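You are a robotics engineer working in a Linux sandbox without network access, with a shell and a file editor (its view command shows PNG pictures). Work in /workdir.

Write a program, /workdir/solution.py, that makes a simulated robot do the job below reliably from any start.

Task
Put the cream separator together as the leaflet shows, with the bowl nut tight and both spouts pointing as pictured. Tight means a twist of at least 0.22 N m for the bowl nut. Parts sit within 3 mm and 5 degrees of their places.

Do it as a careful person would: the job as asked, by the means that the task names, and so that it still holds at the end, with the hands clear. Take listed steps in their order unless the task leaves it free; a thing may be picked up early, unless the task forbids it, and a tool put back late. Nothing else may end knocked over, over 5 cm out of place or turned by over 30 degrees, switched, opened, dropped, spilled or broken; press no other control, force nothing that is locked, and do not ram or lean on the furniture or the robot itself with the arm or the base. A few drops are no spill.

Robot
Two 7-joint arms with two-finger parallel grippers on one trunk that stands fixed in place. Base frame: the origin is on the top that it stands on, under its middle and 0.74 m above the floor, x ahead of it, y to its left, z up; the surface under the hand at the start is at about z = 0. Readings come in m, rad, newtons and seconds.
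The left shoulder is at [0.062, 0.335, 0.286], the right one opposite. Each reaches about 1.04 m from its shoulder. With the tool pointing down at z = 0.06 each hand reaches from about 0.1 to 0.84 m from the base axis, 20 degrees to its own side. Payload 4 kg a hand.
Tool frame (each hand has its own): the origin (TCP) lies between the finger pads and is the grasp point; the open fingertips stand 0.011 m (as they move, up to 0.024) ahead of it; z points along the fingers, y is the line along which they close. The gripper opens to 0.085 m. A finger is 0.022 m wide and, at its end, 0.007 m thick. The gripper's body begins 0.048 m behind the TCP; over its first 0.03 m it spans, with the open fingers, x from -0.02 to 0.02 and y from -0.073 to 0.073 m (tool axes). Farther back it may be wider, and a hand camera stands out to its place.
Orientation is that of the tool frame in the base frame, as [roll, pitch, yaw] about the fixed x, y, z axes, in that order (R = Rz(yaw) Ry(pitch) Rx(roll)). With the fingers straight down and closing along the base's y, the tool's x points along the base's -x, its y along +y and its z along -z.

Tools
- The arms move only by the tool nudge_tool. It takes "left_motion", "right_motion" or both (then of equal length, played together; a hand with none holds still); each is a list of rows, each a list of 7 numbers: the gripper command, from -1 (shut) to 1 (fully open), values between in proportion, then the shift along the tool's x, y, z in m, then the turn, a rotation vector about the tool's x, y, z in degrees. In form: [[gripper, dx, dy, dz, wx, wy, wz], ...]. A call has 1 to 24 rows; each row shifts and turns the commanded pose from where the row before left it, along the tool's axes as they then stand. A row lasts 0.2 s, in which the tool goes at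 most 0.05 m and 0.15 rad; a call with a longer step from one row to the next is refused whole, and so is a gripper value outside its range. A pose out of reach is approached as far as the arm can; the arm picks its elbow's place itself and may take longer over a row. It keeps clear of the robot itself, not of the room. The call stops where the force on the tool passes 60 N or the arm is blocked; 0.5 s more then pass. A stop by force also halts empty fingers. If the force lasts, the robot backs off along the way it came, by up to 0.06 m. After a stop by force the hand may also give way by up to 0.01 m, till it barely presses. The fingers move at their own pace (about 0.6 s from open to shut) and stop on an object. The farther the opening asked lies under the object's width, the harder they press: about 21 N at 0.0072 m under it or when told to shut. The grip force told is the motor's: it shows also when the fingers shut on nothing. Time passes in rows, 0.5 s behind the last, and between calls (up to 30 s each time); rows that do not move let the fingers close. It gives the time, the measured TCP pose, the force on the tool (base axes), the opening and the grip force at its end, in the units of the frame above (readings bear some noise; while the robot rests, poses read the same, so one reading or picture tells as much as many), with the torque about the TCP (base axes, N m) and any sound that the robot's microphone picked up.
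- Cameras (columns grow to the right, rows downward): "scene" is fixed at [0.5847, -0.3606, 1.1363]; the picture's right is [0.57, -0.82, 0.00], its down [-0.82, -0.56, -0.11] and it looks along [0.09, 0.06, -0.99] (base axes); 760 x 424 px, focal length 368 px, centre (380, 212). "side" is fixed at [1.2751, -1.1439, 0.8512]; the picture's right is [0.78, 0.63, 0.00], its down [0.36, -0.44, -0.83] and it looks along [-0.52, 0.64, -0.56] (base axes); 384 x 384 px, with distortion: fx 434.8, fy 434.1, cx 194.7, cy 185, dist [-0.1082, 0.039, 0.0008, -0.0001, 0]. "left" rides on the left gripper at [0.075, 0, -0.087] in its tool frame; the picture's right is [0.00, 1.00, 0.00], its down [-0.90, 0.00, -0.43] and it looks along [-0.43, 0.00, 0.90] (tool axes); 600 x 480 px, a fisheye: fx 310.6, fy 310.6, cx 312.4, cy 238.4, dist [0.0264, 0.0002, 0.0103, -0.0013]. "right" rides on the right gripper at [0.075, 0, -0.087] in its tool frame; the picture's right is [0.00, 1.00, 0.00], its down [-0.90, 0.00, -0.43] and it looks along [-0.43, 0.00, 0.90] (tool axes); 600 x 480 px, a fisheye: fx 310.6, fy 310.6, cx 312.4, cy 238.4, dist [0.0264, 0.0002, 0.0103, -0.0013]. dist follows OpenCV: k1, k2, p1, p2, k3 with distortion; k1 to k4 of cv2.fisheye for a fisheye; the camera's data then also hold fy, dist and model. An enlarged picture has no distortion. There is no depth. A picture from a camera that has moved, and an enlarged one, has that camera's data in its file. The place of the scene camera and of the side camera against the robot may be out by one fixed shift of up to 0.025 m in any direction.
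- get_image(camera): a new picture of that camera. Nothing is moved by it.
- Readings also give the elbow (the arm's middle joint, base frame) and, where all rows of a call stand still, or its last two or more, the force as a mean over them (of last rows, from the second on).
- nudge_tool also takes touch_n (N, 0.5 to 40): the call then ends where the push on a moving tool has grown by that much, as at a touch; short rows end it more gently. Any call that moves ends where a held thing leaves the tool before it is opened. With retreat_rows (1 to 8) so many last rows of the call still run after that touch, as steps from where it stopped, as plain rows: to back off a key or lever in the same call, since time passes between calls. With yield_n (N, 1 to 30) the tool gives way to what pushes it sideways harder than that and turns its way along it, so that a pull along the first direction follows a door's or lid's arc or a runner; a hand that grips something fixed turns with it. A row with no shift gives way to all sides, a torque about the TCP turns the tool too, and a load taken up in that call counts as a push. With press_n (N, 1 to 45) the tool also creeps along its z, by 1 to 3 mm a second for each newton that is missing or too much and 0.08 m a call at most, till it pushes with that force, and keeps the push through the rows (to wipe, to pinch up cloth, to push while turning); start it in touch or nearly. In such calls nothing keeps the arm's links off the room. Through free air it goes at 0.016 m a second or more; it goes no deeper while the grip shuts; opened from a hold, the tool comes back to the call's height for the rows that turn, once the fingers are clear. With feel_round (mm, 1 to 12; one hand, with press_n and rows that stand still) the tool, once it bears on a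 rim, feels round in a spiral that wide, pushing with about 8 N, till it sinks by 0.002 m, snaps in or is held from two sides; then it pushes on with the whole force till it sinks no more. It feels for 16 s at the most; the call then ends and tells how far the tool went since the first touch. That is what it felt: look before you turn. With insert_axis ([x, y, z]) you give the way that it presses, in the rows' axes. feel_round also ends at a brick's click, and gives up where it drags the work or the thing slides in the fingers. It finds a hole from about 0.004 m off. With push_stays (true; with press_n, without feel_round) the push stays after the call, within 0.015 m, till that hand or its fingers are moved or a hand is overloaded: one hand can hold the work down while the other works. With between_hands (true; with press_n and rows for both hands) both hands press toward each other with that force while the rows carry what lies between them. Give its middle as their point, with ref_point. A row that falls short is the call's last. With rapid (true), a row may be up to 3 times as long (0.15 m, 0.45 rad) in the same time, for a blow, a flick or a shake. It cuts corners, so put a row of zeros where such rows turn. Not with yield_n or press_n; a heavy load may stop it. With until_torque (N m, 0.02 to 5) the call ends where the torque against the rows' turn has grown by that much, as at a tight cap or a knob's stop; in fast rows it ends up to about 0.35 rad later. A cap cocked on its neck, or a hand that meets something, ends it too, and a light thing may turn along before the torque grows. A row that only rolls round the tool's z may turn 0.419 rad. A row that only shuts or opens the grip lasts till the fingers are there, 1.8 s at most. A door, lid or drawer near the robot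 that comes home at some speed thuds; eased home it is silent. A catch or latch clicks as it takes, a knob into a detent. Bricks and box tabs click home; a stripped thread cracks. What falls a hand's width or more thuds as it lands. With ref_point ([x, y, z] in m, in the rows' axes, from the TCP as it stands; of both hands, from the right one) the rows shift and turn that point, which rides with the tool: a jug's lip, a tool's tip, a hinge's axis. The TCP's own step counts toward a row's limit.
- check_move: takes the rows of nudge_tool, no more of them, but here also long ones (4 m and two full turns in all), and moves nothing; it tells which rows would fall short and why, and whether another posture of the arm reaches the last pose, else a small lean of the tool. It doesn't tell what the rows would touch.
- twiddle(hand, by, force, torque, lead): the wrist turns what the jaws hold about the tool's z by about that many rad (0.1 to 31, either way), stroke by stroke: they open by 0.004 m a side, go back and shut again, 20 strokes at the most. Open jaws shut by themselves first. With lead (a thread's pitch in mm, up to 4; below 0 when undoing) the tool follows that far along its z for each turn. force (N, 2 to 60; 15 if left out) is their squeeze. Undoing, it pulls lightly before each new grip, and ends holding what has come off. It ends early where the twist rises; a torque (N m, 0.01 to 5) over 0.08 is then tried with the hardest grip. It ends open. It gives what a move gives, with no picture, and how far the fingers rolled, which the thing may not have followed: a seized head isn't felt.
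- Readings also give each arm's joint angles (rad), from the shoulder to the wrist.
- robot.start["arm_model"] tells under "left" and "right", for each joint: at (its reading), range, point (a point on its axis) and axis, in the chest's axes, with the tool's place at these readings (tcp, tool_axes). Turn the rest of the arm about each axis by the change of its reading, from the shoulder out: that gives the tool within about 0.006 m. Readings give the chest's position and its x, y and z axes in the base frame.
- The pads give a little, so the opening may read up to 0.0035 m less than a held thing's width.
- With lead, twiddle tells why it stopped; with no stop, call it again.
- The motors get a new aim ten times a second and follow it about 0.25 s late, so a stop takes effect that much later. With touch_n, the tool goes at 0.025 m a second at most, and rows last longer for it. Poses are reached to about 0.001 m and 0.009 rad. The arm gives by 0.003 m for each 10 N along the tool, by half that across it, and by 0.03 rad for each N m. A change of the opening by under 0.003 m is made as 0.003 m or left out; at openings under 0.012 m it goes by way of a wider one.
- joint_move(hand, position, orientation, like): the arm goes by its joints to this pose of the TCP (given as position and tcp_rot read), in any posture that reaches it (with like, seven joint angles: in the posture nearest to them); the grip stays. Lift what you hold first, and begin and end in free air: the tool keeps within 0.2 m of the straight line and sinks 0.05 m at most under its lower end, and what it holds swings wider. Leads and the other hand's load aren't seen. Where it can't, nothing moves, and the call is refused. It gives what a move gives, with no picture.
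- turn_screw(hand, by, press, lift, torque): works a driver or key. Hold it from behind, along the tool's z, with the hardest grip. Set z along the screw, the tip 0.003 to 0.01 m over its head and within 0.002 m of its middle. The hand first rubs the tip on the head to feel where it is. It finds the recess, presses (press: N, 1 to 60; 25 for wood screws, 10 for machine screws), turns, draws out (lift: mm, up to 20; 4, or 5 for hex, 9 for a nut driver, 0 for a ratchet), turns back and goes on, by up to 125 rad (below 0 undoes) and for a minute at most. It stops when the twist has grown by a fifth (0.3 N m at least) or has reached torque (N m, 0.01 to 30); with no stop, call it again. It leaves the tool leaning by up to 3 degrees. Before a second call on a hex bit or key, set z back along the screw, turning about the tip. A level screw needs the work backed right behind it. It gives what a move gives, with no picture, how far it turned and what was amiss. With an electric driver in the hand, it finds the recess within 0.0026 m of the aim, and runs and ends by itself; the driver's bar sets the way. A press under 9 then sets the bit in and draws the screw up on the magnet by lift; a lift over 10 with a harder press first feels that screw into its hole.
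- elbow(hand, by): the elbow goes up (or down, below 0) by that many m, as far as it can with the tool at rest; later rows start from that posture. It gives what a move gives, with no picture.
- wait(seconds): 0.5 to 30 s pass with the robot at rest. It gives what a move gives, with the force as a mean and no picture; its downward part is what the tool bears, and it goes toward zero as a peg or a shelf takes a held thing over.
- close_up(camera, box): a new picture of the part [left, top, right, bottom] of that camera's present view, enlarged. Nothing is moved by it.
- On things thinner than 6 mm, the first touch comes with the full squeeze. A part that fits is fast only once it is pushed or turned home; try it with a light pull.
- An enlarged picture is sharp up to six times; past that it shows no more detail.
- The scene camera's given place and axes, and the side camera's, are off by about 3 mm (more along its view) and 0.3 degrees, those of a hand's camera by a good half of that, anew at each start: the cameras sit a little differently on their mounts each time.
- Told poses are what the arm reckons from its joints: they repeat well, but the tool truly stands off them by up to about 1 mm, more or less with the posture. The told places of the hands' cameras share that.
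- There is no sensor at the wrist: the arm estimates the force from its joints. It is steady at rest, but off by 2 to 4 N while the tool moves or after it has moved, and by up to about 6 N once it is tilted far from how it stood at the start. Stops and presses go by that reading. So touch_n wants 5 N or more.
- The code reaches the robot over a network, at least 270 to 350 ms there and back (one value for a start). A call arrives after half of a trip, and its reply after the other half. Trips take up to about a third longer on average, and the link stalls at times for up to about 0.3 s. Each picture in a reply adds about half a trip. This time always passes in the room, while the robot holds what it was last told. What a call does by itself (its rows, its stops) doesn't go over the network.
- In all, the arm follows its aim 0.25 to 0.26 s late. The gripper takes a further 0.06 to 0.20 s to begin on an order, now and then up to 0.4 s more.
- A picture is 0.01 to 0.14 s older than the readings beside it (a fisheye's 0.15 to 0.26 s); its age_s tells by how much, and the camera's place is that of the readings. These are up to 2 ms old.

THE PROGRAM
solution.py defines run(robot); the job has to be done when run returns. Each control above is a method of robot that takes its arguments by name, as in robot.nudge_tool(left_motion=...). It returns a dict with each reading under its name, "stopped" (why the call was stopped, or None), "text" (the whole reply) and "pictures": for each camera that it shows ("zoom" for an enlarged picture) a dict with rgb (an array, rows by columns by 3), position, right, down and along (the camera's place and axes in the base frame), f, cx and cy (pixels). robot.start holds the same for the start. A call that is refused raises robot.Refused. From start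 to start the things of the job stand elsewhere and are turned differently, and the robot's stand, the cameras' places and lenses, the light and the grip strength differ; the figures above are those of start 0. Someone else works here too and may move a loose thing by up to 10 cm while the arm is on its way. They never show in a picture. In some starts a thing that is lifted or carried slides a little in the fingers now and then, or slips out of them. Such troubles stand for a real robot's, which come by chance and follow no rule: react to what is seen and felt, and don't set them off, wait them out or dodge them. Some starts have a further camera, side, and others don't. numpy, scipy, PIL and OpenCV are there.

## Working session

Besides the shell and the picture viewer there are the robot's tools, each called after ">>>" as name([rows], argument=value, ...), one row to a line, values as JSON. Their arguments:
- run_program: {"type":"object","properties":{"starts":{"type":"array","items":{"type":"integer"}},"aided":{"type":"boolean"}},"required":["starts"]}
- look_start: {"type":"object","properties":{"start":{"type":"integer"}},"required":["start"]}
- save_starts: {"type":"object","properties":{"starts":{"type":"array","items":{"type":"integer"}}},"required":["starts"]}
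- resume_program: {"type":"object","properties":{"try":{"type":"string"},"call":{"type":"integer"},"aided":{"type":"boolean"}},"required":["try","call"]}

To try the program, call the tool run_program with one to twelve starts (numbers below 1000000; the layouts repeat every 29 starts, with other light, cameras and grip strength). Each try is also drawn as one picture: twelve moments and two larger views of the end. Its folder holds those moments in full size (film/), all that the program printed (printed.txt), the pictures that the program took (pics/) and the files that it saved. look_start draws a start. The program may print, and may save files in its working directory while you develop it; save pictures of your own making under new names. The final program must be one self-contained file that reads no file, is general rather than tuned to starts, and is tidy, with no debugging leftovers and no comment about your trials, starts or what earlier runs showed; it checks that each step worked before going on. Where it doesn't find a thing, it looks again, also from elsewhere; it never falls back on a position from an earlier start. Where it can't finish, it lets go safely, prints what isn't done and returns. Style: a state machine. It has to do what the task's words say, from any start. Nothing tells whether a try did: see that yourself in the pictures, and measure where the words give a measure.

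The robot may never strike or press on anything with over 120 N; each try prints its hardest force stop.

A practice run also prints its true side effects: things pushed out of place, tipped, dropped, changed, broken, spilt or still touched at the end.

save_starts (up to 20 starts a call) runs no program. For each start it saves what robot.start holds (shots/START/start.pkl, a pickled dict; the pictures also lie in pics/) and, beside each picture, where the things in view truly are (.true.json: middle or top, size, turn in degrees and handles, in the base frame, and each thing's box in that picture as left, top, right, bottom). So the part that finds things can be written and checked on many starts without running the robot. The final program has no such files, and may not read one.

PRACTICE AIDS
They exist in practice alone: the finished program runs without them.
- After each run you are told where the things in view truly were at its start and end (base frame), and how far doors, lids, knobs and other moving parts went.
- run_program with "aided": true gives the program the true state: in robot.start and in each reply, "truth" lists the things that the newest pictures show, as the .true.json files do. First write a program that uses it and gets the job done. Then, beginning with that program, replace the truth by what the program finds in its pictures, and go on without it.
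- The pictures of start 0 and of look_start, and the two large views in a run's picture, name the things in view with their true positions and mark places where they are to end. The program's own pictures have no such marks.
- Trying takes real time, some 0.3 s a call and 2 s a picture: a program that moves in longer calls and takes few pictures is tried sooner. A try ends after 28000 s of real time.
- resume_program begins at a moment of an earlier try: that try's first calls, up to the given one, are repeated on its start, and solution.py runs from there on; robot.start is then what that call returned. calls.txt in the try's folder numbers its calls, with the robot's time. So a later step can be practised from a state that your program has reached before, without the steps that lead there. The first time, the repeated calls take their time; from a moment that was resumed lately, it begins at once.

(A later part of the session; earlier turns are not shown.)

```bash
cd /workdir && wc -l src/*.py && cat src/e_job.py
```

```text
  425 src/a_vision.py
  107 src/b_parts.py
  153 src/c_hand.py
  120 src/d_table.py
  648 src/e_job.py
 1453 total


# ----------------------------------------------------------- state machine

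PARKS = {"right": (np.array([0.48, -0.50, 0.36]), attitude(135)), "left": (np.array([0.40, 0.40, 0.36]), attitude(135))}
POSTURES = {"right": [0.53, 0.33, 1.13, 1.45, -0.3, 1.55, -2.56], "left": [0.36, 0.66, -0.38, 0.99, 0.23, 1.53, 2.46]}
LOOKOUTS = [("right", -0.62), ("right", -0.41), ("right", -0.19), ("left", 0.0), ("left", 0.21)]
YAWS = range(15, 276, 15)
LEANING_YAWS = range(240, 271, 15)      # these keep a leaning hand's wrist bent
DIP = 0.1           # slope at which the gasket goes on, its far side first
NUT_TORQUE = 0.35
THREAD_PITCH = 2.0
PATIENCE = 9        # how often a state may be entered for one part


class State(Enum):
    PREPARE = auto()
    SURVEY = auto()
    CALIBRATE = auto()
    CHOOSE = auto()
    SEARCH = auto()
    LOCATE = auto()
    APPROACH = auto()
    LOOSEN = auto()
    PICK = auto()
    SET_DOWN = auto()
    CARRY = auto()
    ALIGN = auto()
    INSERT = auto()
    TIGHTEN = auto()
    RELEASE = auto()
    VERIFY = auto()
    NUDGE = auto()
    RECOVER = auto()
    GIVE_UP = auto()
    FINISH = auto()
    END = auto()


@dataclass
class Grasp:
    """How a hand takes a part (side: which stretch of a wall), and its yaw when it puts the part down."""
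    hand: Hand
    yaw: float
    side: int
    final_yaw: float


class Assembly:
    """The job. Each state is a method of its name that gives the next state."""

    def __init__(self, robot):
        self.robot = robot
        self.right, self.left = Hand(robot, "right"), Hand(robot, "left")
        self.hand = self.right
        self.loose, self.built = [], []
        self.spots = []         # flat places on which parts have stood
        self.index = 0          # the step at hand
        self.part = self.grasp = None
        self.held = None        # the part's pose in the tool's frame
        self.key = None         # the bearing of its tube from the hand's yaw
        self.failed = None      # the state that was interrupted
        self.tries = Counter()
        self.bad_yaws = []

    def run(self, state=State.PREPARE):
        while state is not State.END:
            self.tries[state] += 1
            if self.tries[State.GIVE_UP] > 3:
                break
            if self.tries[state] > PATIENCE:
                self.tries[State.GIVE_UP] += 1
                state = State.GIVE_UP
            try:
                state = getattr(self, state.name.lower())()
            except (Interrupted, self.robot.Refused):
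                self.failed, state = self.failed if state is State.RECOVER else state, State.RECOVER
        missing = [step.name for step in STEPS[self.index:]]
        print("Not done: " + ", ".join(missing) if missing else "The separator is assembled.")

    # -- what is where

    @property
    def step(self):
        step, part = STEPS[self.index], self.part
        on_peg = step.shape is GASKET and part in self.loose and part.pose.foot[2] == LEVELS[2]
        return LOOSENING if on_peg else step

    @property
    def stand(self):
        return self.built[0]

    @property
    def guide(self):
        return next(part for part in self.built if part.shape is self.step.guide)

    @property
    def wanted(self):
        """How many parts of each shape should still lie about."""
        return Counter([STAND] * (not self.built) + [step.shape for step in STEPS[self.index:]])

    def obstacles(self, but=None):
        return np.vstack([part.points() for part in self.built + self.loose if part is not but] + [np.zeros((1, 3))])

    def on_axis(self, height):
        """The place on the stand's axis at a height (mm) above the table."""
        return at_height(self.guide.pose.foot, height * MM)

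    def hover(self):
        """The place of the held part's foot just above all that is built."""
        seat = self.on_axis(0)
        return at_height(seat, headroom(self.obstacles(), seat, self.part.extent + 0.02) + self.margin())

    def margin(self):
        """How far the held part's foot is kept above things, which allows for it to slide in the fingers."""
        return 0.012 + max(self.held_pose().along(self.part.shape.height)[2] - self.hand.lowest, 0.002)

    def held_pose(self):
        return Pose(self.hand.place + self.hand.axes @ self.held.foot, self.hand.axes @ self.held.axis)

    def pinch(self, pose):
        """The point at which the pads hold the part, when that is at a pose."""
        across = self.hand.axes[:, 1]
        outward = self.grasp.side * unit(across - pose.axis * (across @ pose.axis))
        return pose.along((self.step.tips + 3.5) * MM) + self.step.wall * MM * outward

    def is_on_stand(self, part):
        return apart(part.pose.foot, self.stand.pose.foot) < 0.02

    def shortfall(self):
        """How far the held part is above the end of its way."""
        return self.held_pose().foot[2] - (self.step.seat + self.step.short) * MM

    def is_seated(self, pose):
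        step = self.step
        rise = pose.foot[2] - step.seat * MM
        lowest = -1.9 * MM if step.shape is DISC and self.tries[State.RECOVER] else -7 * MM
        return (pose.support > 0.45 and apart(pose.foot, self.guide.pose.foot) < 3 * MM and rise > lowest
                and rise + step.shape.radius * np.sin(np.radians(pose.tilt)) < 4.5 * MM)

    def tube_error(self, turned):
        return wrap(self.stand.turn + self.step.tube - turned)

    # -- moving about

    def use(self, hand):
        if hand is not self.hand:
            self.fly(*PARKS[self.hand.side])
            self.hand = hand

    def fly(self, place, axes):
        """Takes the working hand to a pose, over everything on the way."""
        hand, points = self.hand, self.obstacles()
        pace = 0.025 if self.held else 0.04
        way, levels = hand.way([(place, axes)], pace), []
        for point, frame in way:
            levels.append(headroom(points, point, 0.075 if frame[2, 2] < -0.9 else 0.16) + 0.044)
            if self.held:
                foot = point + frame @ self.held.foot
                lift = headroom(points, foot, self.part.extent + 0.02) + self.margin() - foot[2]
                levels[-1] = max(levels[-1], point[2] + lift)
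        levels = np.minimum(np.maximum.accumulate(levels), np.maximum.accumulate(levels[::-1])[::-1])
        stops = [(at_height(point, max(point[2], level)), frame) for (point, frame), level in zip(way, levels)]
        hand.travel(*stops[int(levels[0] < hand.place[2]):], (place, axes), pace=pace)

    def rise(self):
        """Takes the working hand straight up, out of what is around it."""
        hand = self.hand
        level = max(headroom(self.obstacles(), hand.place, 0.055) + 0.04, hand.place[2] + 0.02)
        hand.follow(hand.way([(at_height(hand.place, min(level, 0.42)), hand.axes)], 0.012))

    def let_go(self):
        self.held = None
        self.hand.grip((self.step.width + 11) * MM)
        self.rise()
        self.hand.opening = FULLY_OPEN

    def grasp_pose(self, pose, yaw, side):
        """The pose of the TCP for taking the present step's part, which is at a pose."""
        step, frame = self.step, swing(UP, pose.axis)
        if step.lean:
            axes = attitude(yaw, step.lean - np.degrees(pose.axis @ heading(yaw)))
        else:
            axes = attitude(yaw) if pose.tilt < 4 else frame @ attitude(yaw)
        tips = pose.along(step.tips * MM) + side * step.wall * MM * frame @ attitude(yaw)[:, 1]
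        corner = np.array([np.sign(step.lean) * PAD_WIDTH / 2, 0, fingertips(step.width * MM)])
        return tips - axes @ corner, axes

    def pose_for(self, foot):
        """The pose of the TCP that puts the held part upright, with its foot at a place."""
        axes = attitude(self.grasp.final_yaw, self.step.lean)
        axis = unit(UP - DIP * self.grasp.side * axes[:, 1]) if self.step.lean else UP
        axes = swing(axes @ self.held.axis, axis) @ axes
        return foot - axes @ self.held.foot, axes

    def plan(self, hand):
        """The hand's grasp of the part with the most room, among those that it can bring where the part has to go."""
        step, part, options = self.step, self.part, []
        others = self.obstacles(part)
        fetched = self.free_spot() - part.pose.foot + 0.13 * UP if hand is self.left else np.zeros(3)
        for yaw in LEANING_YAWS if step.shape is GASKET else YAWS:
            final = 250 if step.lean else yaw
            if step.tube is not None and hand is self.right:
                final = wrap(yaw + self.tube_error(part.turn) - 145) + 145
            for side in (1, -1) if step.wall else (0,):
                place, axes = self.grasp_pose(part.pose, yaw, side)
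                reached = hand.reaches(place + 0.08 * UP, axes) and hand.reaches(place + fetched, axes)
                if reached and YAWS[0] <= final <= YAWS[-1]:
                    slope = part.pose.axis @ attitude(yaw)[:, 1]
                    merit = (min(clearance(others, place, axes, (step.width + 16) * MM), 0.012)
                             - 0.1 * (side * slope if side else abs(slope))
                             - 0.006 * sum(abs(yaw - bad) < 25 for bad in self.bad_yaws)
                             - 1e-4 * max(abs(yaw - 145), abs(final - 145), 95)
                             - 2e-5 * (abs(final - 180) + abs(final - yaw)))
                    options.append((merit, Grasp(hand, yaw, side, final)))
        return max(options, key=lambda option: option[0], default=(0, None))[1]

    def free_spot(self):
        """A flat place within the right hand's reach, with the most room for the part."""
        part, others = self.part, self.obstacles(self.part)

        def room(spot):
            own = part.points() - part.pose.foot + spot.pose.foot
            return min(np.hypot(*(others - point)[:, :2].T).min() for point in own)

        spots = [spot for spot in self.spots if spot.shape.radius >= min(part.shape.radius, 0.05)
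                 and self.right.reaches(spot.pose.along(0.12), DOWN)]
        return max(spots, key=room, default=part).pose.foot

    # -- looking

    def picture_of(self, part, margin):
        return self.hand.view(part.middle, 1.1 * np.hypot(part.shape.radius, part.shape.height / 3) + margin)

    def measure_tube(self, part, spread=180):
        """Measures the bearing of a spout's tube; tells whether it showed."""
        return measure_turn(self.picture_of(part, part.extent - part.shape.radius), part, spread=spread)

    def look_at(self, part, yaw, distance=0.14, margin=8 * MM):
        """Goes above a part and takes a picture of it."""
        axes = attitude(yaw)
        place = self.hand.stance(part.top, axes, max(distance, 2.0 * part.extent))
        place[2] = max(place[2], headroom(self.obstacles(), place, 0.075) + 0.044)
        self.fly(place, axes)
        return self.picture_of(part, margin)

    def scan(self, lookout, yaw):
        """What may be seen of the wanted parts on a stretch of the table."""
        side, y = lookout
        self.use(self.right if side == "right" else self.left)
        self.fly(self.hand.stance(np.array([0.55, y, 0]), attitude(yaw), 0.42, 5), attitude(yaw))
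        return [sighting for x in (0.45, 0.65)
                for sighting in sightings(self.hand.view(np.array([x, y, 0.02]), 0.17), self.wanted)]

    def measure(self, part):
        """Measures a loose part anew from where the hand is; tells whether it was there."""
        shape, view = part.shape, self.picture_of(part, 12 * MM)
        pose = view.fit(shape, [part.pose], reach=12 * MM, depth=15 * MM, lean=3.0)
        if shape is GASKET or pose.support < 0.6:
            tipped = view.fit(shape, part.pose.tipped(part.pose.foot), reach=12 * MM, depth=12 * MM, lean=10.0)
            pose = max(pose, tipped, key=lambda pose: pose.support)
        level, flat = LEVELS[np.abs(LEVELS - pose.foot[2]).argmin()], pose
        if abs(level - pose.foot[2]) < 3 * MM and pose.tilt < 3:
            flat = view.fit(shape, [Pose(at_height(pose.foot, level))], 2 * MM, 0, slack=0.3 * MM, lean=0.3)
            flat = Pose(at_height(flat.foot, level), support=flat.support)
        if max(credit(view, shape, pose), credit(view, shape, flat)) < 0.45:
            return False
        pose = flat if flat.support > pose.support - 0.15 else pose
        part.pose = pose
        if shape in SPOUTS:
            self.measure_tube(part)
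        return True

    def measure_held(self):
        """The pose of the part in the fingers, in which it may have drooped, slid or tipped."""
        shape, told = self.part.shape, self.held_pose()
        seen, pinch = Part(shape, told), self.pinch(told)
        view = self.picture_of(seen, 6 * MM)
        if self.step.lean:
            return view.fit(shape, told.tipped(pinch), depth=0, slack=0.02, lean=10.0, pinch=pinch)
        pose = view.fit(shape, [told], reach=6 * MM, slack=2 * MM, lean=3.0)
        if pose.support > 0.62:
            return pose
        view = self.picture_of(seen, 20 * MM)
        slides = [Pose(told.along(-slide), told.axis) for slide in np.arange(0, self.margin(), 8 * MM)]
        shifted = max(view.fit(shape, slides, reach=8 * MM, lean=5.0),
                      view.fit(shape, told.tipped(pinch), reach=15 * MM, depth=15 * MM, lean=10.0),
                      key=lambda pose: pose.support)
        return shifted if shifted.support > pose.support + 0.12 else pose

    def measure_guide(self):
        """Measures the part that the held one is centred on; tells whether it showed."""
        guide = self.guide
        behind = [(part.shape, part.pose) for part in self.built if part is not guide]
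        behind.append((self.part.shape, self.held_pose()))
        view = self.hand.view(guide.top, guide.shape.radius + 0.012)
        pose = view.fit(guide.shape, [guide.pose], depth=0, slack=1.5 * MM, lean=0.5, behind=behind)
        if pose.support > 0.5:
            guide.pose = pose
        return pose.support > 0.3

    def follow_stand(self):
        """Looks for the stand round about its last place; tells whether it has been moved."""
        guide = self.guide
        self.hand.travel((at_height(self.hand.place, max(self.hand.place[2], guide.top[2] + 0.16)), self.hand.axes))
        view = self.hand.view(guide.top, 0.16)
        pose = view.fit(guide.shape, [guide.pose], reach=0.11, depth=0.02, slack=1.5 * MM, lean=0.5)
        moved = pose.support > 0.5 and apart(pose.foot, guide.pose.foot) > 4 * MM
        if moved:
            shift = at_height(pose.foot - guide.pose.foot, 0)
            for part in self.built:
                part.pose = replace(part.pose, foot=part.pose.foot + shift)
        return moved

    # -- states

    def prepare(self):
        """Raises both hands and brings the arms into the postures that the work needs."""
        for hand in (self.right, self.left):
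< truncated lines 327-352 >
...and from four sides, which tells how the camera sits on the right hand."""
        self.use(self.right)
        stand, seen = self.stand, []
        for yaw, distance in ((20, 0.18), (110, 0.18), (190, 0.29), (270, 0.18)):
            view = self.look_at(stand, yaw, distance)
            pose = view.fit(STAND, [stand.pose], reach=0.01, lean=0.3)
            if pose.support > 0.4:
                seen.append((view, pose.along(STAND.height)))
        if len(seen) < 3:
            self.built = []
            return State.SURVEY
        self.right.mount += solve_mount(seen, STAND.height)
        for yaw in (270, 225, 180):
            view = self.look_at(stand, yaw, 0.2, margin=0.05)
            pose = view.fit(STAND, [stand.pose], reach=0.01, lean=0.3)
            if pose.support > 0.4:
                stand.pose = pose
                if measure_turn(view, stand):
                    return State.CHOOSE
        return State.CALIBRATE

    def choose(self):
        """Chooses the part for the step at hand."""
        if self.index == len(STEPS):
            return State.FINISH
        if self.hand.joints[5] < 0:
            self.unwind(self.hand)
        shape = STEPS[self.index].shape
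        parts = [part for part in self.loose if part.shape is shape]
        self.part = min(parts, key=lambda part: apart(part.pose.foot, self.stand.pose.foot),
                        default=Part(shape, Pose(self.stand.pose.foot)))
        return State.LOCATE if parts else State.SEARCH

    def search(self):
        """Looks for a part that isn't where it was: first near there, then all over the table, then from elsewhere."""
        lost, round_ = self.part, self.tries[State.SEARCH]
        self.loose = [part for part in self.loose if part is not lost]
        seen = [(0.5, part) for part in self.loose]
        for number, lookout in enumerate(sorted(LOOKOUTS, key=lambda lookout: abs(lookout[1] - lost.pose.foot[1]))):
            seen += self.scan(lookout, 90 if round_ % 2 else 180)
            self.loose = sort_out(seen, self.wanted, self.built)
            if number + 1 >= round_ and sum(part.shape is lost.shape for part in self.loose) == self.wanted[lost.shape]:
                return State.CHOOSE
        if round_ == 1 and self.tries[State.CARRY]:
            return State.VERIFY
        return State.CHOOSE if round_ < 3 else State.GIVE_UP

    def locate(self):
        """Goes above the part, measures it and decides how to take it."""
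        step, part = self.step, self.part
        self.grasp = self.plan(self.right) or self.plan(self.left)
        if not self.grasp:
            return State.GIVE_UP
        self.use(self.grasp.hand)
        hand, axes = self.hand, attitude(self.grasp.yaw)
        hand.opening = FULLY_OPEN
        height = 0.045 + 0.6 * step.wall * MM + 0.015 * min(self.tries[State.SEARCH], 2)
        self.fly(part.top + height * UP + self.grasp.side * step.wall * MM * axes[:, 1], axes)
        if not self.measure(part):
            return State.SEARCH
        self.grasp = self.plan(hand)
        return State.APPROACH if self.grasp else State.LOCATE

    def approach(self):
        """Lowers the open fingers round the part, and checks that it is between them."""
        step, part, hand = self.step, self.part, self.hand
        place, axes = self.grasp_pose(part.pose, self.grasp.yaw, self.grasp.side)
        hand.opening = min((step.width + 14) * MM, FULLY_OPEN)
        above = place + UP * (part.shape.height - step.tips * MM + 0.012)
        if hand.is_at(above, axes, 0.08, 17):
            hand.travel((at_height(above, max(above[2], hand.place[2] - 0.01)), axes), (above, axes))
        else:
            self.fly(above, axes)
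        hand.settle(above, axes, 2 * MM)
        if not hand.feel(place):
            hand.settle(place, axes, 1.2 * MM)
        if not hand.is_at(place, axes, 4 * MM, 3):
            raise Interrupted("something is in the fingers' way")
        if self.tries[State.APPROACH] % 3:
            view = self.picture_of(part, 5 * MM)
            pose = view.fit(part.shape, [part.pose], reach=6 * MM, depth=0, slack=2 * MM, lean=3.0)
            if pose.support < 0.35 or apart(pose.foot, part.pose.foot) > 3.5 * MM:
                self.rise()
                return State.LOCATE
        return State.LOOSEN if step is LOOSENING else State.PICK

    def loosen(self):
        """The gasket is too soft to carry by its outside, and its peg fills it. It is
        raised and set down off the peg's middle, which lays a stretch of its wall free."""
        part, hand = self.part, self.hand
        aside = hand.axes[:, 1]
        tipping, pivot = turn(np.cross(UP, aside), 9), part.pose.foot + 22 * MM * aside
        hand.grip(57.5 * MM)
        raised, axes = pivot + tipping @ (hand.place - pivot) - 0.3 * MM * UP, tipping @ hand.axes
        for place in (raised, raised + 5.7 * MM * aside - 2 * MM * UP):
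            hand.follow(hand.way([(place, axes)], 3 * MM))
        hand.grip(FULLY_OPEN)
        part.pose = Pose(part.pose.foot + 6 * MM * aside - 0.5 * MM * UP, tipping @ UP)
        return State.LOCATE

    def pick(self):
        """Shuts the fingers, checks their opening and lifts the part."""
        step, part, hand = self.step, self.part, self.hand
        hand.grip(0)
        if not max(step.width - 5, 1.5) * MM < hand.width < (step.width + 5) * MM:
            self.let_go()
            self.bad_yaws.append(self.grasp.yaw)
            return State.LOCATE
        foot = (part.pose.foot - hand.place) @ hand.axes
        foot[1] -= (self.pinch(part.pose) - hand.place) @ hand.axes[:, 1]
        self.held, hand.hold = Pose(foot, part.pose.axis @ hand.axes), hand.width
        self.key = part.turn - hand.yaw
        self.loose.remove(part)
        if part.shape is NUT and self.is_on_stand(part) and self.shortfall() < 2 * MM:
            return State.TIGHTEN
        hand.travel((hand.place + 0.03 * UP, hand.axes), pace=0.008)
        return State.CARRY

    def set_down(self):
        """Sets the held part down: near the right hand if the left one has fetched it, else where it came from."""
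        hand, part = self.hand, self.part
        foot = self.free_spot() if hand is self.left else part.pose.foot
        self.grasp.final_yaw = self.grasp.yaw
        place, axes = self.pose_for(foot)
        self.fly(place + 0.03 * UP, axes)
        hand.feel(place - 5 * MM * UP, 2.5 * MM)
        part.pose = Pose(foot)
        self.loose.append(part)
        self.let_go()
        return State.CHOOSE

    def carry(self):
        """Takes the part above the stand and measures where it has to go."""
        step, hand = self.step, self.hand
        if hand is self.left:
            return State.SET_DOWN
        if step.tube is not None:
            self.grasp.final_yaw += self.tube_error(self.key + self.grasp.final_yaw)
        place, axes = self.pose_for(self.hover())
        if step.wall and not step.lean:
            place = at_height(hand.stance(self.guide.top, axes, 0.2, 6), place[2] + 0.01)
        self.fly(place, axes)
        if not self.measure_guide() and self.follow_stand():
            return State.CARRY
        return State.ALIGN

    def align(self):
        """Measures how the part sits in the fingers, and sets it upright above its place."""
        step, hand = self.step, self.hand
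        if step.wall and not step.lean:
            place, axes = self.pose_for(self.hover())
            hand.travel((at_height(place, hand.place[2]), axes), pace=0.02)
        seen = Part(step.shape, self.measure_held(), self.key + hand.yaw)
        if seen.pose.support < 0.35:
            return State.SET_DOWN
        self.held = Pose((seen.pose.foot - hand.place) @ hand.axes, seen.pose.axis @ hand.axes)
        if step.tube is not None and self.measure_tube(seen, spread=6):
            self.key = seen.turn - hand.yaw
            self.grasp.final_yaw += self.tube_error(self.key + self.grasp.final_yaw)
        place, axes = self.pose_for(self.hover())
        if Pose(place, -axes[:, 2]).tilt > abs(step.lean) + 20:
            return State.SET_DOWN
        hand.travel((place, axes), pace=0.02)
        return State.INSERT

    def insert(self):
        """Lowers the part by touch. If it stops short, it is eased in, or else lifted and measured again."""
        step, hand = self.step, self.hand
        gate, axes = self.pose_for(self.on_axis(step.gate + 4))
        end = self.pose_for(self.on_axis(step.seat + step.short))[0]
        if step.shape is GASKET:
            self.hook_on(gate, end, axes)
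        elif not hand.feel(gate):
            hand.settle(gate, axes, 0.6 * MM)
            hand.feel(end - 0.02 * UP, 2 * MM)
        if self.shortfall() > 4 * MM and not step.wall:
            self.ease_in(end - 7 * MM * UP)
        if self.shortfall() > 4 * MM:
            hand.travel((at_height(hand.place, self.pose_for(self.hover())[0][2]), hand.axes), pace=0.012)
            return State.CARRY if self.tries[State.INSERT] % 3 else State.SET_DOWN
        return State.TIGHTEN if step.shape is NUT else State.RELEASE

    def hook_on(self, gate, end, axes):
        """Lowers the gasket's far side behind the bowl's spigot, and draws it up against that."""
        hand, near = self.hand, self.grasp.side * unit(at_height(axes[:, 1], 0))
        if not hand.feel(gate - 1.5 * MM * near):
            hand.settle(gate - 1.5 * MM * near, axes, 0.6 * MM)
            hand.feel(end - 1.5 * MM * near, 2 * MM)
            hand.settle(at_height(end + 0.7 * MM * near, hand.place[2]), axes, 0.6 * MM)

    def ease_in(self, end):
        """Feels round for the opening. The bowl bottom is turned until its square socket drops onto the spindle."""
        hand = self.hand
        for roll in (2.2, 2.2, 0, -2.2, -2.2) if self.step.shape is BOTTOM else (0,):
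            if self.shortfall() > 4 * MM:
                if roll:
                    hand.play([hand.row(rotation=(0, 0, roll))] * 24, press_n=6, until_torque=0.15)
                else:
                    hand.play([hand.row()] * 3, press_n=10, feel_round=3)
                hand.feel(at_height(hand.place, end[2]), 2 * MM)

    def tighten(self):
        """Screws the nut down until its twist has risen to the torque."""
        hand = self.hand
        hand.hold = None
        for _ in range(6):
            stop = hand.read(self.robot.twiddle(hand=hand.side, by=31, lead=THREAD_PITCH, torque=NUT_TORQUE))
            if "torque asked for" in stop:
                return State.RELEASE
        self.let_go()
        return State.GIVE_UP

    def release(self):
        self.part.pose = Pose(self.on_axis(self.step.seat))
        self.loose.append(self.part)
        self.let_go()
        return State.VERIFY

    def verify(self):
        """Checks that the part sits in its place. One that sits askew is taken off again."""
        step, part = self.step, self.part
        self.use(self.right)
        seat, found = Pose(self.on_axis(step.seat)), []
        post = [(other.shape, other.pose) for other in self.built if other.shape is BOTTOM]
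        if part not in self.loose:
            self.loose.append(part)
        first = float(np.clip(self.hand.yaw, 60, 240))
        for yaw in (first, first + (80 if first < 160 else -80)):
            part.pose = seat
            view = self.look_at(part, yaw)
            pose = view.fit(part.shape, [seat], reach=8 * MM, depth=12 * MM, lean=5.0, behind=post)
            if pose.support < 0.6 or not self.is_seated(pose):
                higher, span = self.on_axis((step.seat + step.gate) / 2), (step.gate - step.seat + 10) * MM
                askew = view.fit(part.shape, Pose(higher).tipped(higher), 12 * MM, span / 2, 0.02, 10.0, post)
                pose = askew if askew.support > pose.support + 0.1 else pose
            part.pose = pose
            pointing = step.tube is None or (self.measure_tube(part) and abs(self.tube_error(part.turn)) < 3)
            if self.is_seated(pose) and pointing:
                part.pose = Pose(at_height(pose.foot, step.seat * MM))
                self.loose.remove(part)
                self.built.append(part)
                self.index += 1
                self.tries.clear()
                self.bad_yaws.clear()
                return State.CHOOSE
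            found.append(pose)
        part.pose = max(found, key=lambda pose: pose.support)
        disc_below = step.shape is DISC and part.pose.foot[2] < (step.seat - 1.9) * MM
        if part.pose.support < 0.45 or disc_below:
            return State.SEARCH
        return State.NUDGE if step.shape is GASKET else State.LOCATE

    def nudge(self):
        """A gasket hangs askew on the bowl's spigot. The shut fingers push its low side toward the middle."""
        hand, pose, seat = self.hand, self.part.pose, self.on_axis(self.step.seat + 1)
        low, others, options = bearing(pose.foot - seat + 0.02 * pose.axis), self.obstacles(self.part), []
        for aside in range(-60, 61, 15):
            outward, axes = heading(low + aside), attitude(wrap(low + aside - 145, 180) + 145)
            end = seat + (GASKET.radius - 1 * MM + PAD_WIDTH / 2) * outward + fingertips(0) * UP
            start = end + (apart(pose.foot, seat) + 4 * MM) * outward
            options.append((min(clearance(others, start, axes, 0), 2 * MM) - 1e-5 * abs(aside), start, end, axes))
        _, start, end, axes = max(options, key=lambda option: option[0])
        hand.opening = 0.0
        self.fly(start + 0.025 * UP, axes)
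        if not hand.feel(start):
            hand.settle(start, axes, 0.6 * MM)
            hand.feel(end, 1 * MM)
            hand.travel((start, axes), pace=0.01)
        self.rise()
        hand.opening = FULLY_OPEN
        return State.VERIFY

    def recover(self):
        """After a move that ended early: draws back and tries again, or looks for a part that has slipped out."""
        hand = self.hand
        if self.held and not hand.hold:
            self.part.pose = self.held_pose()
            self.let_go()
            return State.VERIFY if self.is_on_stand(self.part) else State.SEARCH
        self.rise()
        if self.held:
            return self.failed if self.failed in (State.SET_DOWN, State.GIVE_UP) else State.CARRY
        hand.opening = FULLY_OPEN
        if self.tries[State.RECOVER] % 3 == 0:
            self.unwind(hand)
        if self.failed in (State.LOCATE, State.APPROACH, State.LOOSEN, State.PICK, State.SET_DOWN):
            self.bad_yaws.append(self.grasp.yaw)
            return State.VERIFY if self.is_on_stand(self.part) else State.CHOOSE
        return State.VERIFY if self.failed in (State.RELEASE, State.NUDGE) else self.failed

    def give_up(self):
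        """Puts down what is in the hand."""
        if self.held:
            self.set_down()
        return State.FINISH

    def finish(self):
        """Takes the hand clear of the work."""
        self.fly(*PARKS[self.hand.side])
        return State.END


def run(robot):
    Assembly(robot).run()
```

```bash
cd /workdir && cat src/d_table.py src/c_hand.py
```

```text
# ------------------------------------------------------------------- table

LEVELS = np.array([0.0, 10.0, 22.5]) * MM   # the table, the trays, the pegs
SPOUTS = (SKIM, CREAM)


@dataclass(eq=False)
class Part:
    """A part that has been seen. Its turn is the bearing of a spout's tube or of the stand's front."""
    shape: Shape
    pose: Pose
    turn: float = 0.0

    @property
    def middle(self):
        return self.pose.along(self.shape.height / 2)

    @property
    def top(self):
        return self.pose.along(self.shape.height)

    @property
    def extent(self):
        """Radius about its axis within which all of it lies."""
        return TUBE[1, 0] + TUBE_RADIUS if self.shape in SPOUTS else self.shape.radius

    def points(self):
        """Points all over it."""
        points = [circle(radius, z, int(12 + 600 * self.shape.radius)) for radius, z in self.shape.section]
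        if self.shape is STAND:
            points.append(GEARS)
        if self.shape in SPOUTS:
            points += [np.linspace(*TUBE, 8) + np.array([0.003, y, TUBE_RADIUS]) for y in (-TUBE_RADIUS, TUBE_RADIUS)]
        return self.pose.foot + np.vstack(points) @ (swing(UP, self.pose.axis) @ turn(UP, self.turn)).T


def credit(view, shape, pose):
    """How well a picture bears out a part at a pose: its edges' support, less for a wrong colour
    and for a part that shows only in part."""
    frame = swing(UP, pose.axis)
    points = pose.foot + shape.outline((view.eye - pose.foot) @ frame)[0] @ frame.T
    tint = view.tint(shape, pose)
    coloured = tint is not None and COLOURS[shape.colour](*tint)
    return pose.support * min(1.0, view.clear(points).mean() + 0.25) * (1.0 if coloured else 0.6)


def measure_turn(view, part, spread=180):
    """Measures the bearing of a spout's tube or of the stand's front, within spread
    degrees of what it was; tells whether it showed."""
    lines = PLATE if part.shape is STAND else tube_edges
    behind = [(part.shape, part.pose)]
    rough, _ = view.best_turn(lines, part.pose, part.turn + np.arange(-spread, spread, 1.5), behind)
    if part.shape is STAND:
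        back = np.linspace((-76, -55, 7), (-76, 55, 7), 12) * MM
        rough = max((rough, rough + 180), key=lambda angle: log_colour(
            sample(view.rgb, view.pixels(part.pose.foot + back @ turn(UP, angle).T)))[0])
    angle, share = view.best_turn(lines, part.pose, rough + np.arange(-11, 11, 0.25), behind)
    if share > 0.3:
        part.turn = wrap(angle)
    return share > 0.3


def sightings(view, wanted):
    """What a picture may show of the wanted parts (shape: count), as (credit, part)."""
    plan, found = Plan(view), []
    for shape, count in wanted.items():
        for guesses in plan.search(shape, LEVELS[:1] if shape is STAND else LEVELS, 5 + count):
            part = Part(shape, view.fit(shape, guesses, reach=2 * MM, depth=0, slack=1.5 * MM))
            merit = credit(view, shape, part.pose)
            if merit > 0.5:
                if shape in (STAND, *SPOUTS):
                    measure_turn(view, part)
                found.append((merit, part))
    return found


def fallen_sightings(view, shape, centre):
    """What a picture may show, round about a point, of a part that has fallen, as (credit, part)."""
    found = []
    for offset in product(np.arange(-0.1, 0.11, 0.05), repeat=2):
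        foot = at_height(centre[:2] + offset, 0.02)
        guesses = Pose(foot).tipped(foot, (0, 12, 24, 36))
        if shape is PLUG:
            guesses += Pose(foot - shape.height / 2 * UP).tipped(foot, (85,))
        pose = view.fit(shape, guesses, reach=0.027, depth=0, slack=0.01, lean=10.0)
        found.append((credit(view, shape, pose), Part(shape, pose)))
    return [sighting for sighting in found if sighting[0] > 0.5]


def sort_out(seen, wanted, known):
    """The likeliest of the sightings, no more than are wanted, clear of each other and of the known parts."""
    found = []
    for _, part in sorted(seen, key=lambda sighting: -sighting[0]):
        taken = sum(other.shape is part.shape for other in found)
        free = all(apart(part.middle, other.middle) > 0.75 * max(part.shape.radius, other.shape.radius) + 5 * MM
                   for other in [*known, *found])
        if free and taken < wanted[part.shape]:
            found.append(part)
    return found


def clearance(points, place, axes, opening):
    """The least gap between the points and a gripper that comes straight down to a pose."""
    points = points[np.hypot(*(points - place + 0.1 * axes[:, 2])[:, :2].T) < 0.2]
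    gaps = [1.0]
    for drop in np.arange(0, 0.081, 0.02):
        local = (points - place - drop * UP) @ axes
        for low, high in gripper_boxes(opening):
            outside = np.maximum(low - local, local - high)
            gap = np.linalg.norm(np.maximum(outside, 0), axis=1) + np.minimum(outside.max(1), 0)
            gaps.append(gap.min(initial=1.0))
    return min(gaps)


def headroom(points, place, radius):
    """The height above which something of this radius, under a gripper, is clear of the points round a place."""
    off = np.hypot(*(points - place)[:, :2].T)
    return float(np.max(points[:, 2] - 1.5 * np.maximum(off - radius, 0), initial=0.04))


# ------------------------------------------------------------------- hands

DOWN = np.diag([-1.0, 1.0, -1.0])
FULLY_OPEN = 85 * MM
PAD_WIDTH = 22 * MM
CAMERA_IN_TOOL = np.array([0.075, 0.0, -0.087])
SHOULDERS = {"right": np.array([0.062, -0.335, 0.286]), "left": np.array([0.062, 0.335, 0.286])}


def attitude(yaw, lean=0.0):
    """Tool axes with the fingers down and the camera facing yaw; lean raises the camera's gaze."""
    return turn(UP, yaw) @ DOWN @ turn([0, 1, 0], -lean)


def tip_and_yaw(axes):
    """Tool axes as a tipping of the fingers (rotation vector) and a yaw within the wrist's range."""
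    tip = swing(-UP, axes[:, 2])
    return Rotation.from_matrix(tip).as_rotvec(), wrap(bearing(-(tip.T @ axes)[:, 0]) - 137) + 137


def fingertips(width):
    """How far the fingertips stand ahead of the TCP at an opening."""
    return np.interp(width / MM, [16, 34, 49, 61, 85], [24.0, 23.0, 21.0, 18.4, 11.0]) * MM


def gripper_boxes(width):
    """The gripper at an opening as boxes in the tool's frame: six for the fingers, four for the body."""
    w, tip = width / 2 / MM, fingertips(width) / MM
    finger = [((-11, w, tip - 38), (11, w + 8, tip)),
              ((-14, w, tip - 46), (14, w + 22, tip - 34)),
              ((-18, w, tip - 62), (18, w + 33, tip - 44))]
    body = [((-20, 0, -110), (20, 62 + w / 4, tip - 68)), ((-20, -62 - w / 4, -110), (20, 0, tip - 68)),
            ((-45, -45, -340), (45, 45, -76)), ((60, -16, -110), (92, 16, -72))]
    return np.array(finger + [((a, -e, c), (d, -b, f)) for (a, b, c), (d, e, f) in finger] + body) * MM


class Interrupted(Exception):
    """A move ended early, or the hand lost what it held."""


class Hand:
    """One arm with its gripper and its camera."""

    def __init__(self, robot, side):
        self.robot, self.side = robot, side
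        self.mount = np.zeros(6)
        self.opening = FULLY_OPEN
        self.hold = None    # the width of what the fingers hold
        self.read(robot.start)
        self.lens = robot.start["pictures"][side]
        self.lens_axes = self.axes.T @ np.array([self.lens[k] for k in ("right", "down", "along")]).T

    def read(self, reply):
        """Takes over the readings of a reply; gives the reason if the call was stopped."""
        self.place = np.array(reply[f"{self.side}_position"], float)
        self.axes = Rotation.from_euler("xyz", reply[f"{self.side}_tcp_rot"]).as_matrix()
        self.width = reply[f"{self.side}_width"]
        self.joints = np.array(reply[f"{self.side}_joint angles"], float)
        stop = reply.get("stopped") or ""
        if self.hold and ("left the tool" in stop or self.width < max(self.hold - 4 * MM, self.hold / 2)):
            self.hold = None
            raise Interrupted("the part left the fingers")
        return stop

    @property
    def yaw(self):
        return tip_and_yaw(self.axes)[1]

    @property
    def lowest(self):
        """The height of the fingertips."""
        return self.place[2] + self.axes[2, 2] * fingertips(self.width)

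    def reaches(self, place, axes):
        return np.linalg.norm(place - 0.31 * axes[:, 2] - SHOULDERS[self.side]) < 0.71

    def is_at(self, place, axes, within, degrees):
        twist = np.degrees(Rotation.from_matrix(self.axes.T @ axes).magnitude())
        return np.linalg.norm(place - self.place) < within and twist < degrees

    def row(self, shift=(0, 0, 0), rotation=(0, 0, 0)):
        return [2 * self.opening / FULLY_OPEN - 1, *map(float, shift), *map(float, rotation)]

    def play(self, rows, **options):
        return self.read(self.robot.nudge_tool(**{f"{self.side}_motion": rows}, **options))

    def way(self, stops, pace):
        """Poses (place, axes) that lead from the present one through the stops, up to pace metres apart."""
        poses = [(self.place, self.axes)]
        for goal, goal_axes in stops:
            start, (tip, yaw), (goal_tip, goal_yaw) = poses[-1][0], tip_and_yaw(poses[-1][1]), tip_and_yaw(goal_axes)
            angle = np.hypot(np.radians(goal_yaw - yaw), np.linalg.norm(goal_tip - tip))
            count = int(max(np.linalg.norm(goal - start) / pace, angle / 0.13)) + 1
            for share in np.arange(1, count + 1) / count:
                tipping = Rotation.from_rotvec(tip + share * (goal_tip - tip)).as_matrix()
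                poses.append((start + share * (goal - start), tipping @ attitude(yaw + share * (goal_yaw - yaw))))
        return poses

    def follow(self, poses, **options):
        """Moves along poses; gives the reason if it didn't get to their end."""
        for first in range(0, len(poses) - 1, 24):
            leg = poses[first:first + 25]
            rows = [self.row((goal - place) @ axes, Rotation.from_matrix(axes.T @ goal_axes).as_rotvec(degrees=True))
                    for (place, axes), (goal, goal_axes) in zip(leg, leg[1:])]
            stop = self.play(rows, **options)
            if stop or not self.is_at(*leg[-1], 10 * MM, 6):
                return stop or "out of reach"
        return ""

    def travel(self, *stops, pace=0.04):
        """Moves through free air."""
        stop = self.follow(self.way([*stops, stops[-1]], pace))
        if stop:
            raise Interrupted(stop)

    def lift(self):
        """Goes straight up, well above all things, as far as it gets."""
        if self.place[2] < 0.37:
            self.follow(self.way([(at_height(self.place, 0.38), self.axes)], 0.04))

    def settle(self, place, axes, within):
        """Corrects the pose until the readings are there."""
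        for _ in range(3):
            if not self.is_at(place, axes, within, 1.0):
                self.travel((place, axes), pace=0.02)

    def feel(self, place, pace=4.5 * MM, force=6.0):
        """Moves to a place unless it touches something; tells whether it did."""
        return bool(self.follow(self.way([(place, self.axes)], pace), touch_n=force))

    def grip(self, opening):
        self.opening, self.hold = float(min(opening, FULLY_OPEN)), None
        self.play([self.row()])

    def stance(self, target, axes, distance, slant=15.0):
        """The place from which the camera sees the target at a distance, slant degrees off the tool's z."""
        return target - axes @ (CAMERA_IN_TOOL + distance * turn([0, 1, 0], -slant) @ UP)

    def view(self, centre, radius):
        """An enlarged picture of what lies within the radius of a point."""
        place, axes = self.place, self.axes
        right, down, along = (axes @ self.lens_axes).T
        camera = Camera({**self.lens, "position": place + axes @ CAMERA_IN_TOOL,
                         "right": right, "down": down, "along": along}, self.mount)
        uv = camera.pixels(centre + radius * np.vstack([camera.axes.T[:2], -camera.axes.T[:2]]))
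        side = int(np.clip(np.ptp(uv, axis=0).max(), 90, camera.size.min()))
        corner = np.clip((uv.min(0) + uv.max(0) - side) / 2, 0, camera.size - side).astype(int)
        reply = self.robot.close_up(camera=self.side, box=[*corner.tolist(), *(corner + side).tolist()])
        fingers = gripper_boxes(self.width)[:6] + np.array([-1.5 * MM, 1.5 * MM])[:, None]
        return View(reply["pictures"]["zoom"], self.mount,
                    lambda points, eye: in_boxes((points - place) @ axes, (eye - place) @ axes, fingers))
```

```bash
cd /workdir && sed -n 322,358p src/e_job.py; cat src/b_parts.py
```

```text
                self.unwind(hand)
        self.left.travel(PARKS["left"])
        return State.SURVEY

    def unwind(self, hand):
        """Brings an arm back into its working posture."""
        hand.lift()
        hand.read(self.robot.joint_move(hand=hand.side, position=at_height(PARKS[hand.side][0], 0.40).tolist(),
                                        orientation=[np.pi, 0, np.pi], like=POSTURES[hand.side]))

    def survey(self):
        """Finds the stand and the parts."""
        yaw = 90 if self.tries[State.SURVEY] % 2 else 180
        found = sort_out([sighting for lookout in LOOKOUTS for sighting in self.scan(lookout, yaw)], self.wanted, [])
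        if not any(part.shape is STAND for part in found):
            return State.SURVEY
        self.built = [part for part in found if part.shape is STAND]
        self.loose = [part for part in found if part.shape is not STAND]
        self.spots = [Part(part.shape, Pose(at_height(part.pose.foot, LEVELS[1]))) for part in self.loose
                      if part.pose.foot[2] < LEVELS[1] + 5 * MM and part.shape is not PLUG]
        return State.CALIBRATE

    def calibrate(self):
        """Looks at the stand from four sides, which tells how the camera sits on the right hand."""
        self.use(self.right)
        stand, seen = self.stand, []
        for yaw, distance in ((20, 0.18), (110, 0.18), (190, 0.29), (270, 0.18)):
            view = self.look_at(stand, yaw, distance)
            pose = view.fit(STAND, [stand.pose], reach=0.01, lean=0.3)
            if pose.support > 0.4:
                seen.append((view, pose.along(STAND.height)))
        if len(seen) < 3:
            self.built = []
            return State.SURVEY
        self.right.mount += solve_mount(seen, STAND.height)
        for yaw in (270, 225, 180):
            view = self.look_at(stand, yaw, 0.2, margin=0.05)


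# ------------------------------------------------------------------- parts

def vessel(height, inside):
    """Cross-section of a part with a skirt, that stacks on the rim of the one below."""
    return [(55, 0), (58, 0), (58, 12), (53.8, 12), (53.8, height), (51.8, height), *inside, (55, 10)]


STAND = Shape([(0, 60), (54, 60), (54, 81.5), (48.8, 81.5), (48.8, 70), (12, 70), (12, 75.5), (0, 75.5)],
              rings=[(53.6, 81.5), (48.8, 81.5), (11.8, 75.5)], colour="red", patches=[(30, 70), (51, 81.5)])
BOTTOM = Shape([(0, 0), (31, 0), (31, 7), (25, 7), (25, 14), (23.5, 15), (8, 15), (8, 85), (6.4, 87), (0, 87)],
               rings=[(30.6, 7), (23.4, 15.2), (25, 14), (6.4, 86.8), (31, 1)], walls=[(8, 22, 72)],
               colour="steel", patches=[(17, 15)])
GASKET = Shape([(25.7, 0), (30.5, 0), (30.5, 4), (25.7, 4)],
               rings=[(30.4, 3.5), (26, 3.4), (25.6, 0.6), (30.4, 0.6)], colour="black", patches=[(28.2, 4)])
DISTRIBUTOR = Shape([(8.6, 0), (23.5, 0), (23.5, 2), (14, 12.4), (10.8, 12.4), (10.8, 42.5), (9.6, 44.5), (8.6, 44.5)],
                    rings=[(23.4, 2.2), (14, 12.4), (8.6, 44.4), (9.6, 44.5)], walls=[(10.8, 16, 40)],
                    colour="brass", patches=[(19, 7)])
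DISC = Shape([(22, 0), (24.5, 0), (24.5, 1.7), (14.4, 12), (11.4, 12), (11.4, 10.5)],
             rings=[(24.4, 1.7), (14.4, 12), (11.4, 12)], colour="steel", patches=[(19.5, 6.8)])
COPPER = Shape([(22, 0), (24.5, 0), (24.5, 2), (14.5, 12.5), (14.5, 24.7), (11.4, 24.7), (11.4, 10.5)],
               rings=[(24.4, 2), (14.4, 24.7), (11.4, 24.7)], colour="copper", patches=[(19.5, 7.3)])
HOOD = Shape([(26, 0), (30, 0), (30, 34), (18.6, 47.6), (18.6, 57.4), (8.6, 57.4), (8.6, 54), (15, 54), (15, 46),
              (26, 33)],
             rings=[(8.6, 57.4), (17.8, 57.4), (29.8, 33.8), (29.8, 0.8)], walls=[(29.9, 4, 30)],
             colour="steel", patches=[(13, 57.4), (24, 41.2)])
NUT = Shape([(8.4, 0), (17, 0), (17, 13), (15.8, 14.2), (8.4, 14.2)],
            rings=[(8.45, 14.1), (15.9, 14.1), (8.4, 0.3), (16.9, 1.2)], colour="brass", patches=[(12, 14.2)])
SKIM = Shape(vessel(46, [(51.8, 13), (38, 13), (34.7, 30.3), (32.8, 30.3), (35, 10)]),
             rings=[(51.5, 45.1), (53.3, 45.1), (34.6, 29.1), (32.8, 30.2), (57.3, 10.5)],
             colour="blue", patches=[(44, 13), (51.8, 38)])
CREAM = Shape(vessel(60, [(51.6, 12), (36, 12), (24, 34.8), (21.8, 34.8), (34, 10)]),
              rings=[(51.3, 60), (53, 60), (23.9, 34.2), (21.7, 34.2), (57.6, 1)],
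              colour="cream", patches=[(44, 12), (51.6, 50)])
CHAMBER = Shape(vessel(36, [(51.8, 11.5), (26, 11.5), (26, 15.3), (24, 15.3), (24, 11.5), (3.7, 11.5), (3.7, 10)]),
                rings=[(52, 34.6), (53.1, 35.7), (3.8, 10.3), (24, 14.6), (25.8, 14.2), (56.6, 10.4)],
                colour="steel", patches=[(38, 11.5)])
FLOAT = Shape([(0, 0), (22, 0), (22, 11), (6, 11), (6, 23), (0, 23)],
              rings=[(21.7, 11), (5.9, 22), (21.9, 3)], walls=[(6, 13, 21)], colour="white", patches=[(15, 11)])
TANK = Shape([(55, 0), (58, 0), (58, 12), (76.5, 35), (76.5, 69.6), (73.5, 69.6), (73.5, 36), (54, 11.5), (10.2, 11.5),
              (10.2, 31), (8, 31), (6, 25), (6, 10), (55, 10)],
             rings=[(73.5, 69.6), (76.5, 69.6), (54, 11.5), (10.2, 31), (8, 31)], colour="steel", patches=[(35, 11.5)])
PLUG = Shape([(0, 0), (5, 0), (5, 63), (11, 63), (11, 77), (8, 80), (0, 80)],
             rings=[(10.8, 76.2), (10.7, 62.8)], walls=[(11, 64, 75), (5, 22, 55)], colour="black", patches=[(5, 80)])

# Straight edges of the stand's base plate, with its front (away from the crank) along x.
PLATE = np.array([[(61.7, -62, 7), (61.7, 62, 7)], [(56, 67.8, 7), (-78, 67.8, 7)], [(56, -67.8, 7), (-78, -67.8, 7)],
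                  [(-84, -62, 7), (-84, -45, 7)], [(-84, 62, 7), (-84, 45, 7)]]) * MM
# The tops of its spindle, its gear housing and its crank.
GEARS = np.array([(0, 0, 96)] + [(x, y, 100) for x in (-55, -70, -85) for y in (-42, -20, 0, 20, 42)]
                 + [(x, y, 95) for x in (-95, -120, -150) for y in (-45, 0, 45)]) * MM
# The middle line of a spout's tube.
TUBE = np.array([(62, 0, 20.5), (104, 0, 14)]) * MM
TUBE_RADIUS = 7.5 * MM


def tube_edges(eye):
    """The two sides of a spout's tube as the eye sees them, with the tube along x."""
    side = unit(np.cross(TUBE[1] - TUBE[0], eye - TUBE[0])) * TUBE_RADIUS
    return np.array([TUBE + side, TUBE - side])


COLOURS = {
    "red": lambda red, blue, light: red > 0.45,
    "copper": lambda red, blue, light: red > 0.35 and blue < -0.3,
    "brass": lambda red, blue, light: blue < -0.25,
    "steel": lambda red, blue, light: red < 0.45 and blue > -0.7,
    "white": lambda red, blue, light: red < 0.4 and blue > -0.5 and light > 4.2,
    "cream": lambda red, blue, light: red < 0.4 and blue < -0.1,
    "blue": lambda red, blue, light: blue > red + 0.1,
    "black": lambda red, blue, light: red < 0.45 and blue > -0.6 and light < 4.9,
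}


@dataclass(frozen=True)
class Step:
    """One picture of the leaflet. Heights are those of the part's foot above the table, in mm."""
    name: str
    shape: Shape
    seat: float             # where it ends
    gate: float             # where it begins to fit closely
    guide: Shape = STAND    # what it is centred on
    width: float = 0.0      # thickness between the pads
    tips: float = 0.0       # height of the fingertips above its foot
    wall: float = 0.0       # radius of the wall, for a part that is taken by its wall
    lean: float = 0.0       # degrees by which the hand leans to pass the bowl's post
    tube: float = None      # degrees from the stand's front to the spout's tube
    short: float = 0.0      # how far above its seat the hand's straight way ends


LOOSENING = Step("gasket", GASKET, 83, 92, width=61, tips=-2.5)
STEPS = [
    Step("bowl bottom", BOTTOM, 76.3, 96, width=16, tips=28),
    Step("gasket", GASKET, 83, 92, width=5.5, tips=-1.5, wall=28, lean=-50, short=7.5),
    Step("distributor", DISTRIBUTOR, 90.3, 163, width=21.6, tips=17),
    *[Step(f"cone disc {n + 1}", DISC, 94 + 3.25 * n, 135, width=49, tips=-3, short=0 if n else 3) for n in range(6)],
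    Step("top disc", COPPER, 113.3, 135, width=29, tips=14.5),
    Step("hood", HOOD, 86.8, 125, width=60, tips=18),
    Step("bowl nut", NUT, 144, 163, width=34, tips=3, short=11.6),
    Step("skim milk spout", SKIM, 73.9, 82, width=3, tips=34, wall=52.7, tube=-55),
    Step("cream spout", CREAM, 112.2, 120, SKIM, width=3, tips=42, wall=52.5, tube=55),
    Step("float chamber", CHAMBER, 163.7, 172, CREAM, width=3, tips=19, wall=52.7),
    Step("float", FLOAT, 174.6, 179, CHAMBER, width=12, tips=13),
    Step("tank", TANK, 190.3, 200, CHAMBER, width=4, tips=46, wall=75),
    Step("plug", PLUG, 203, 223, TANK, width=22, tips=62),
]
```

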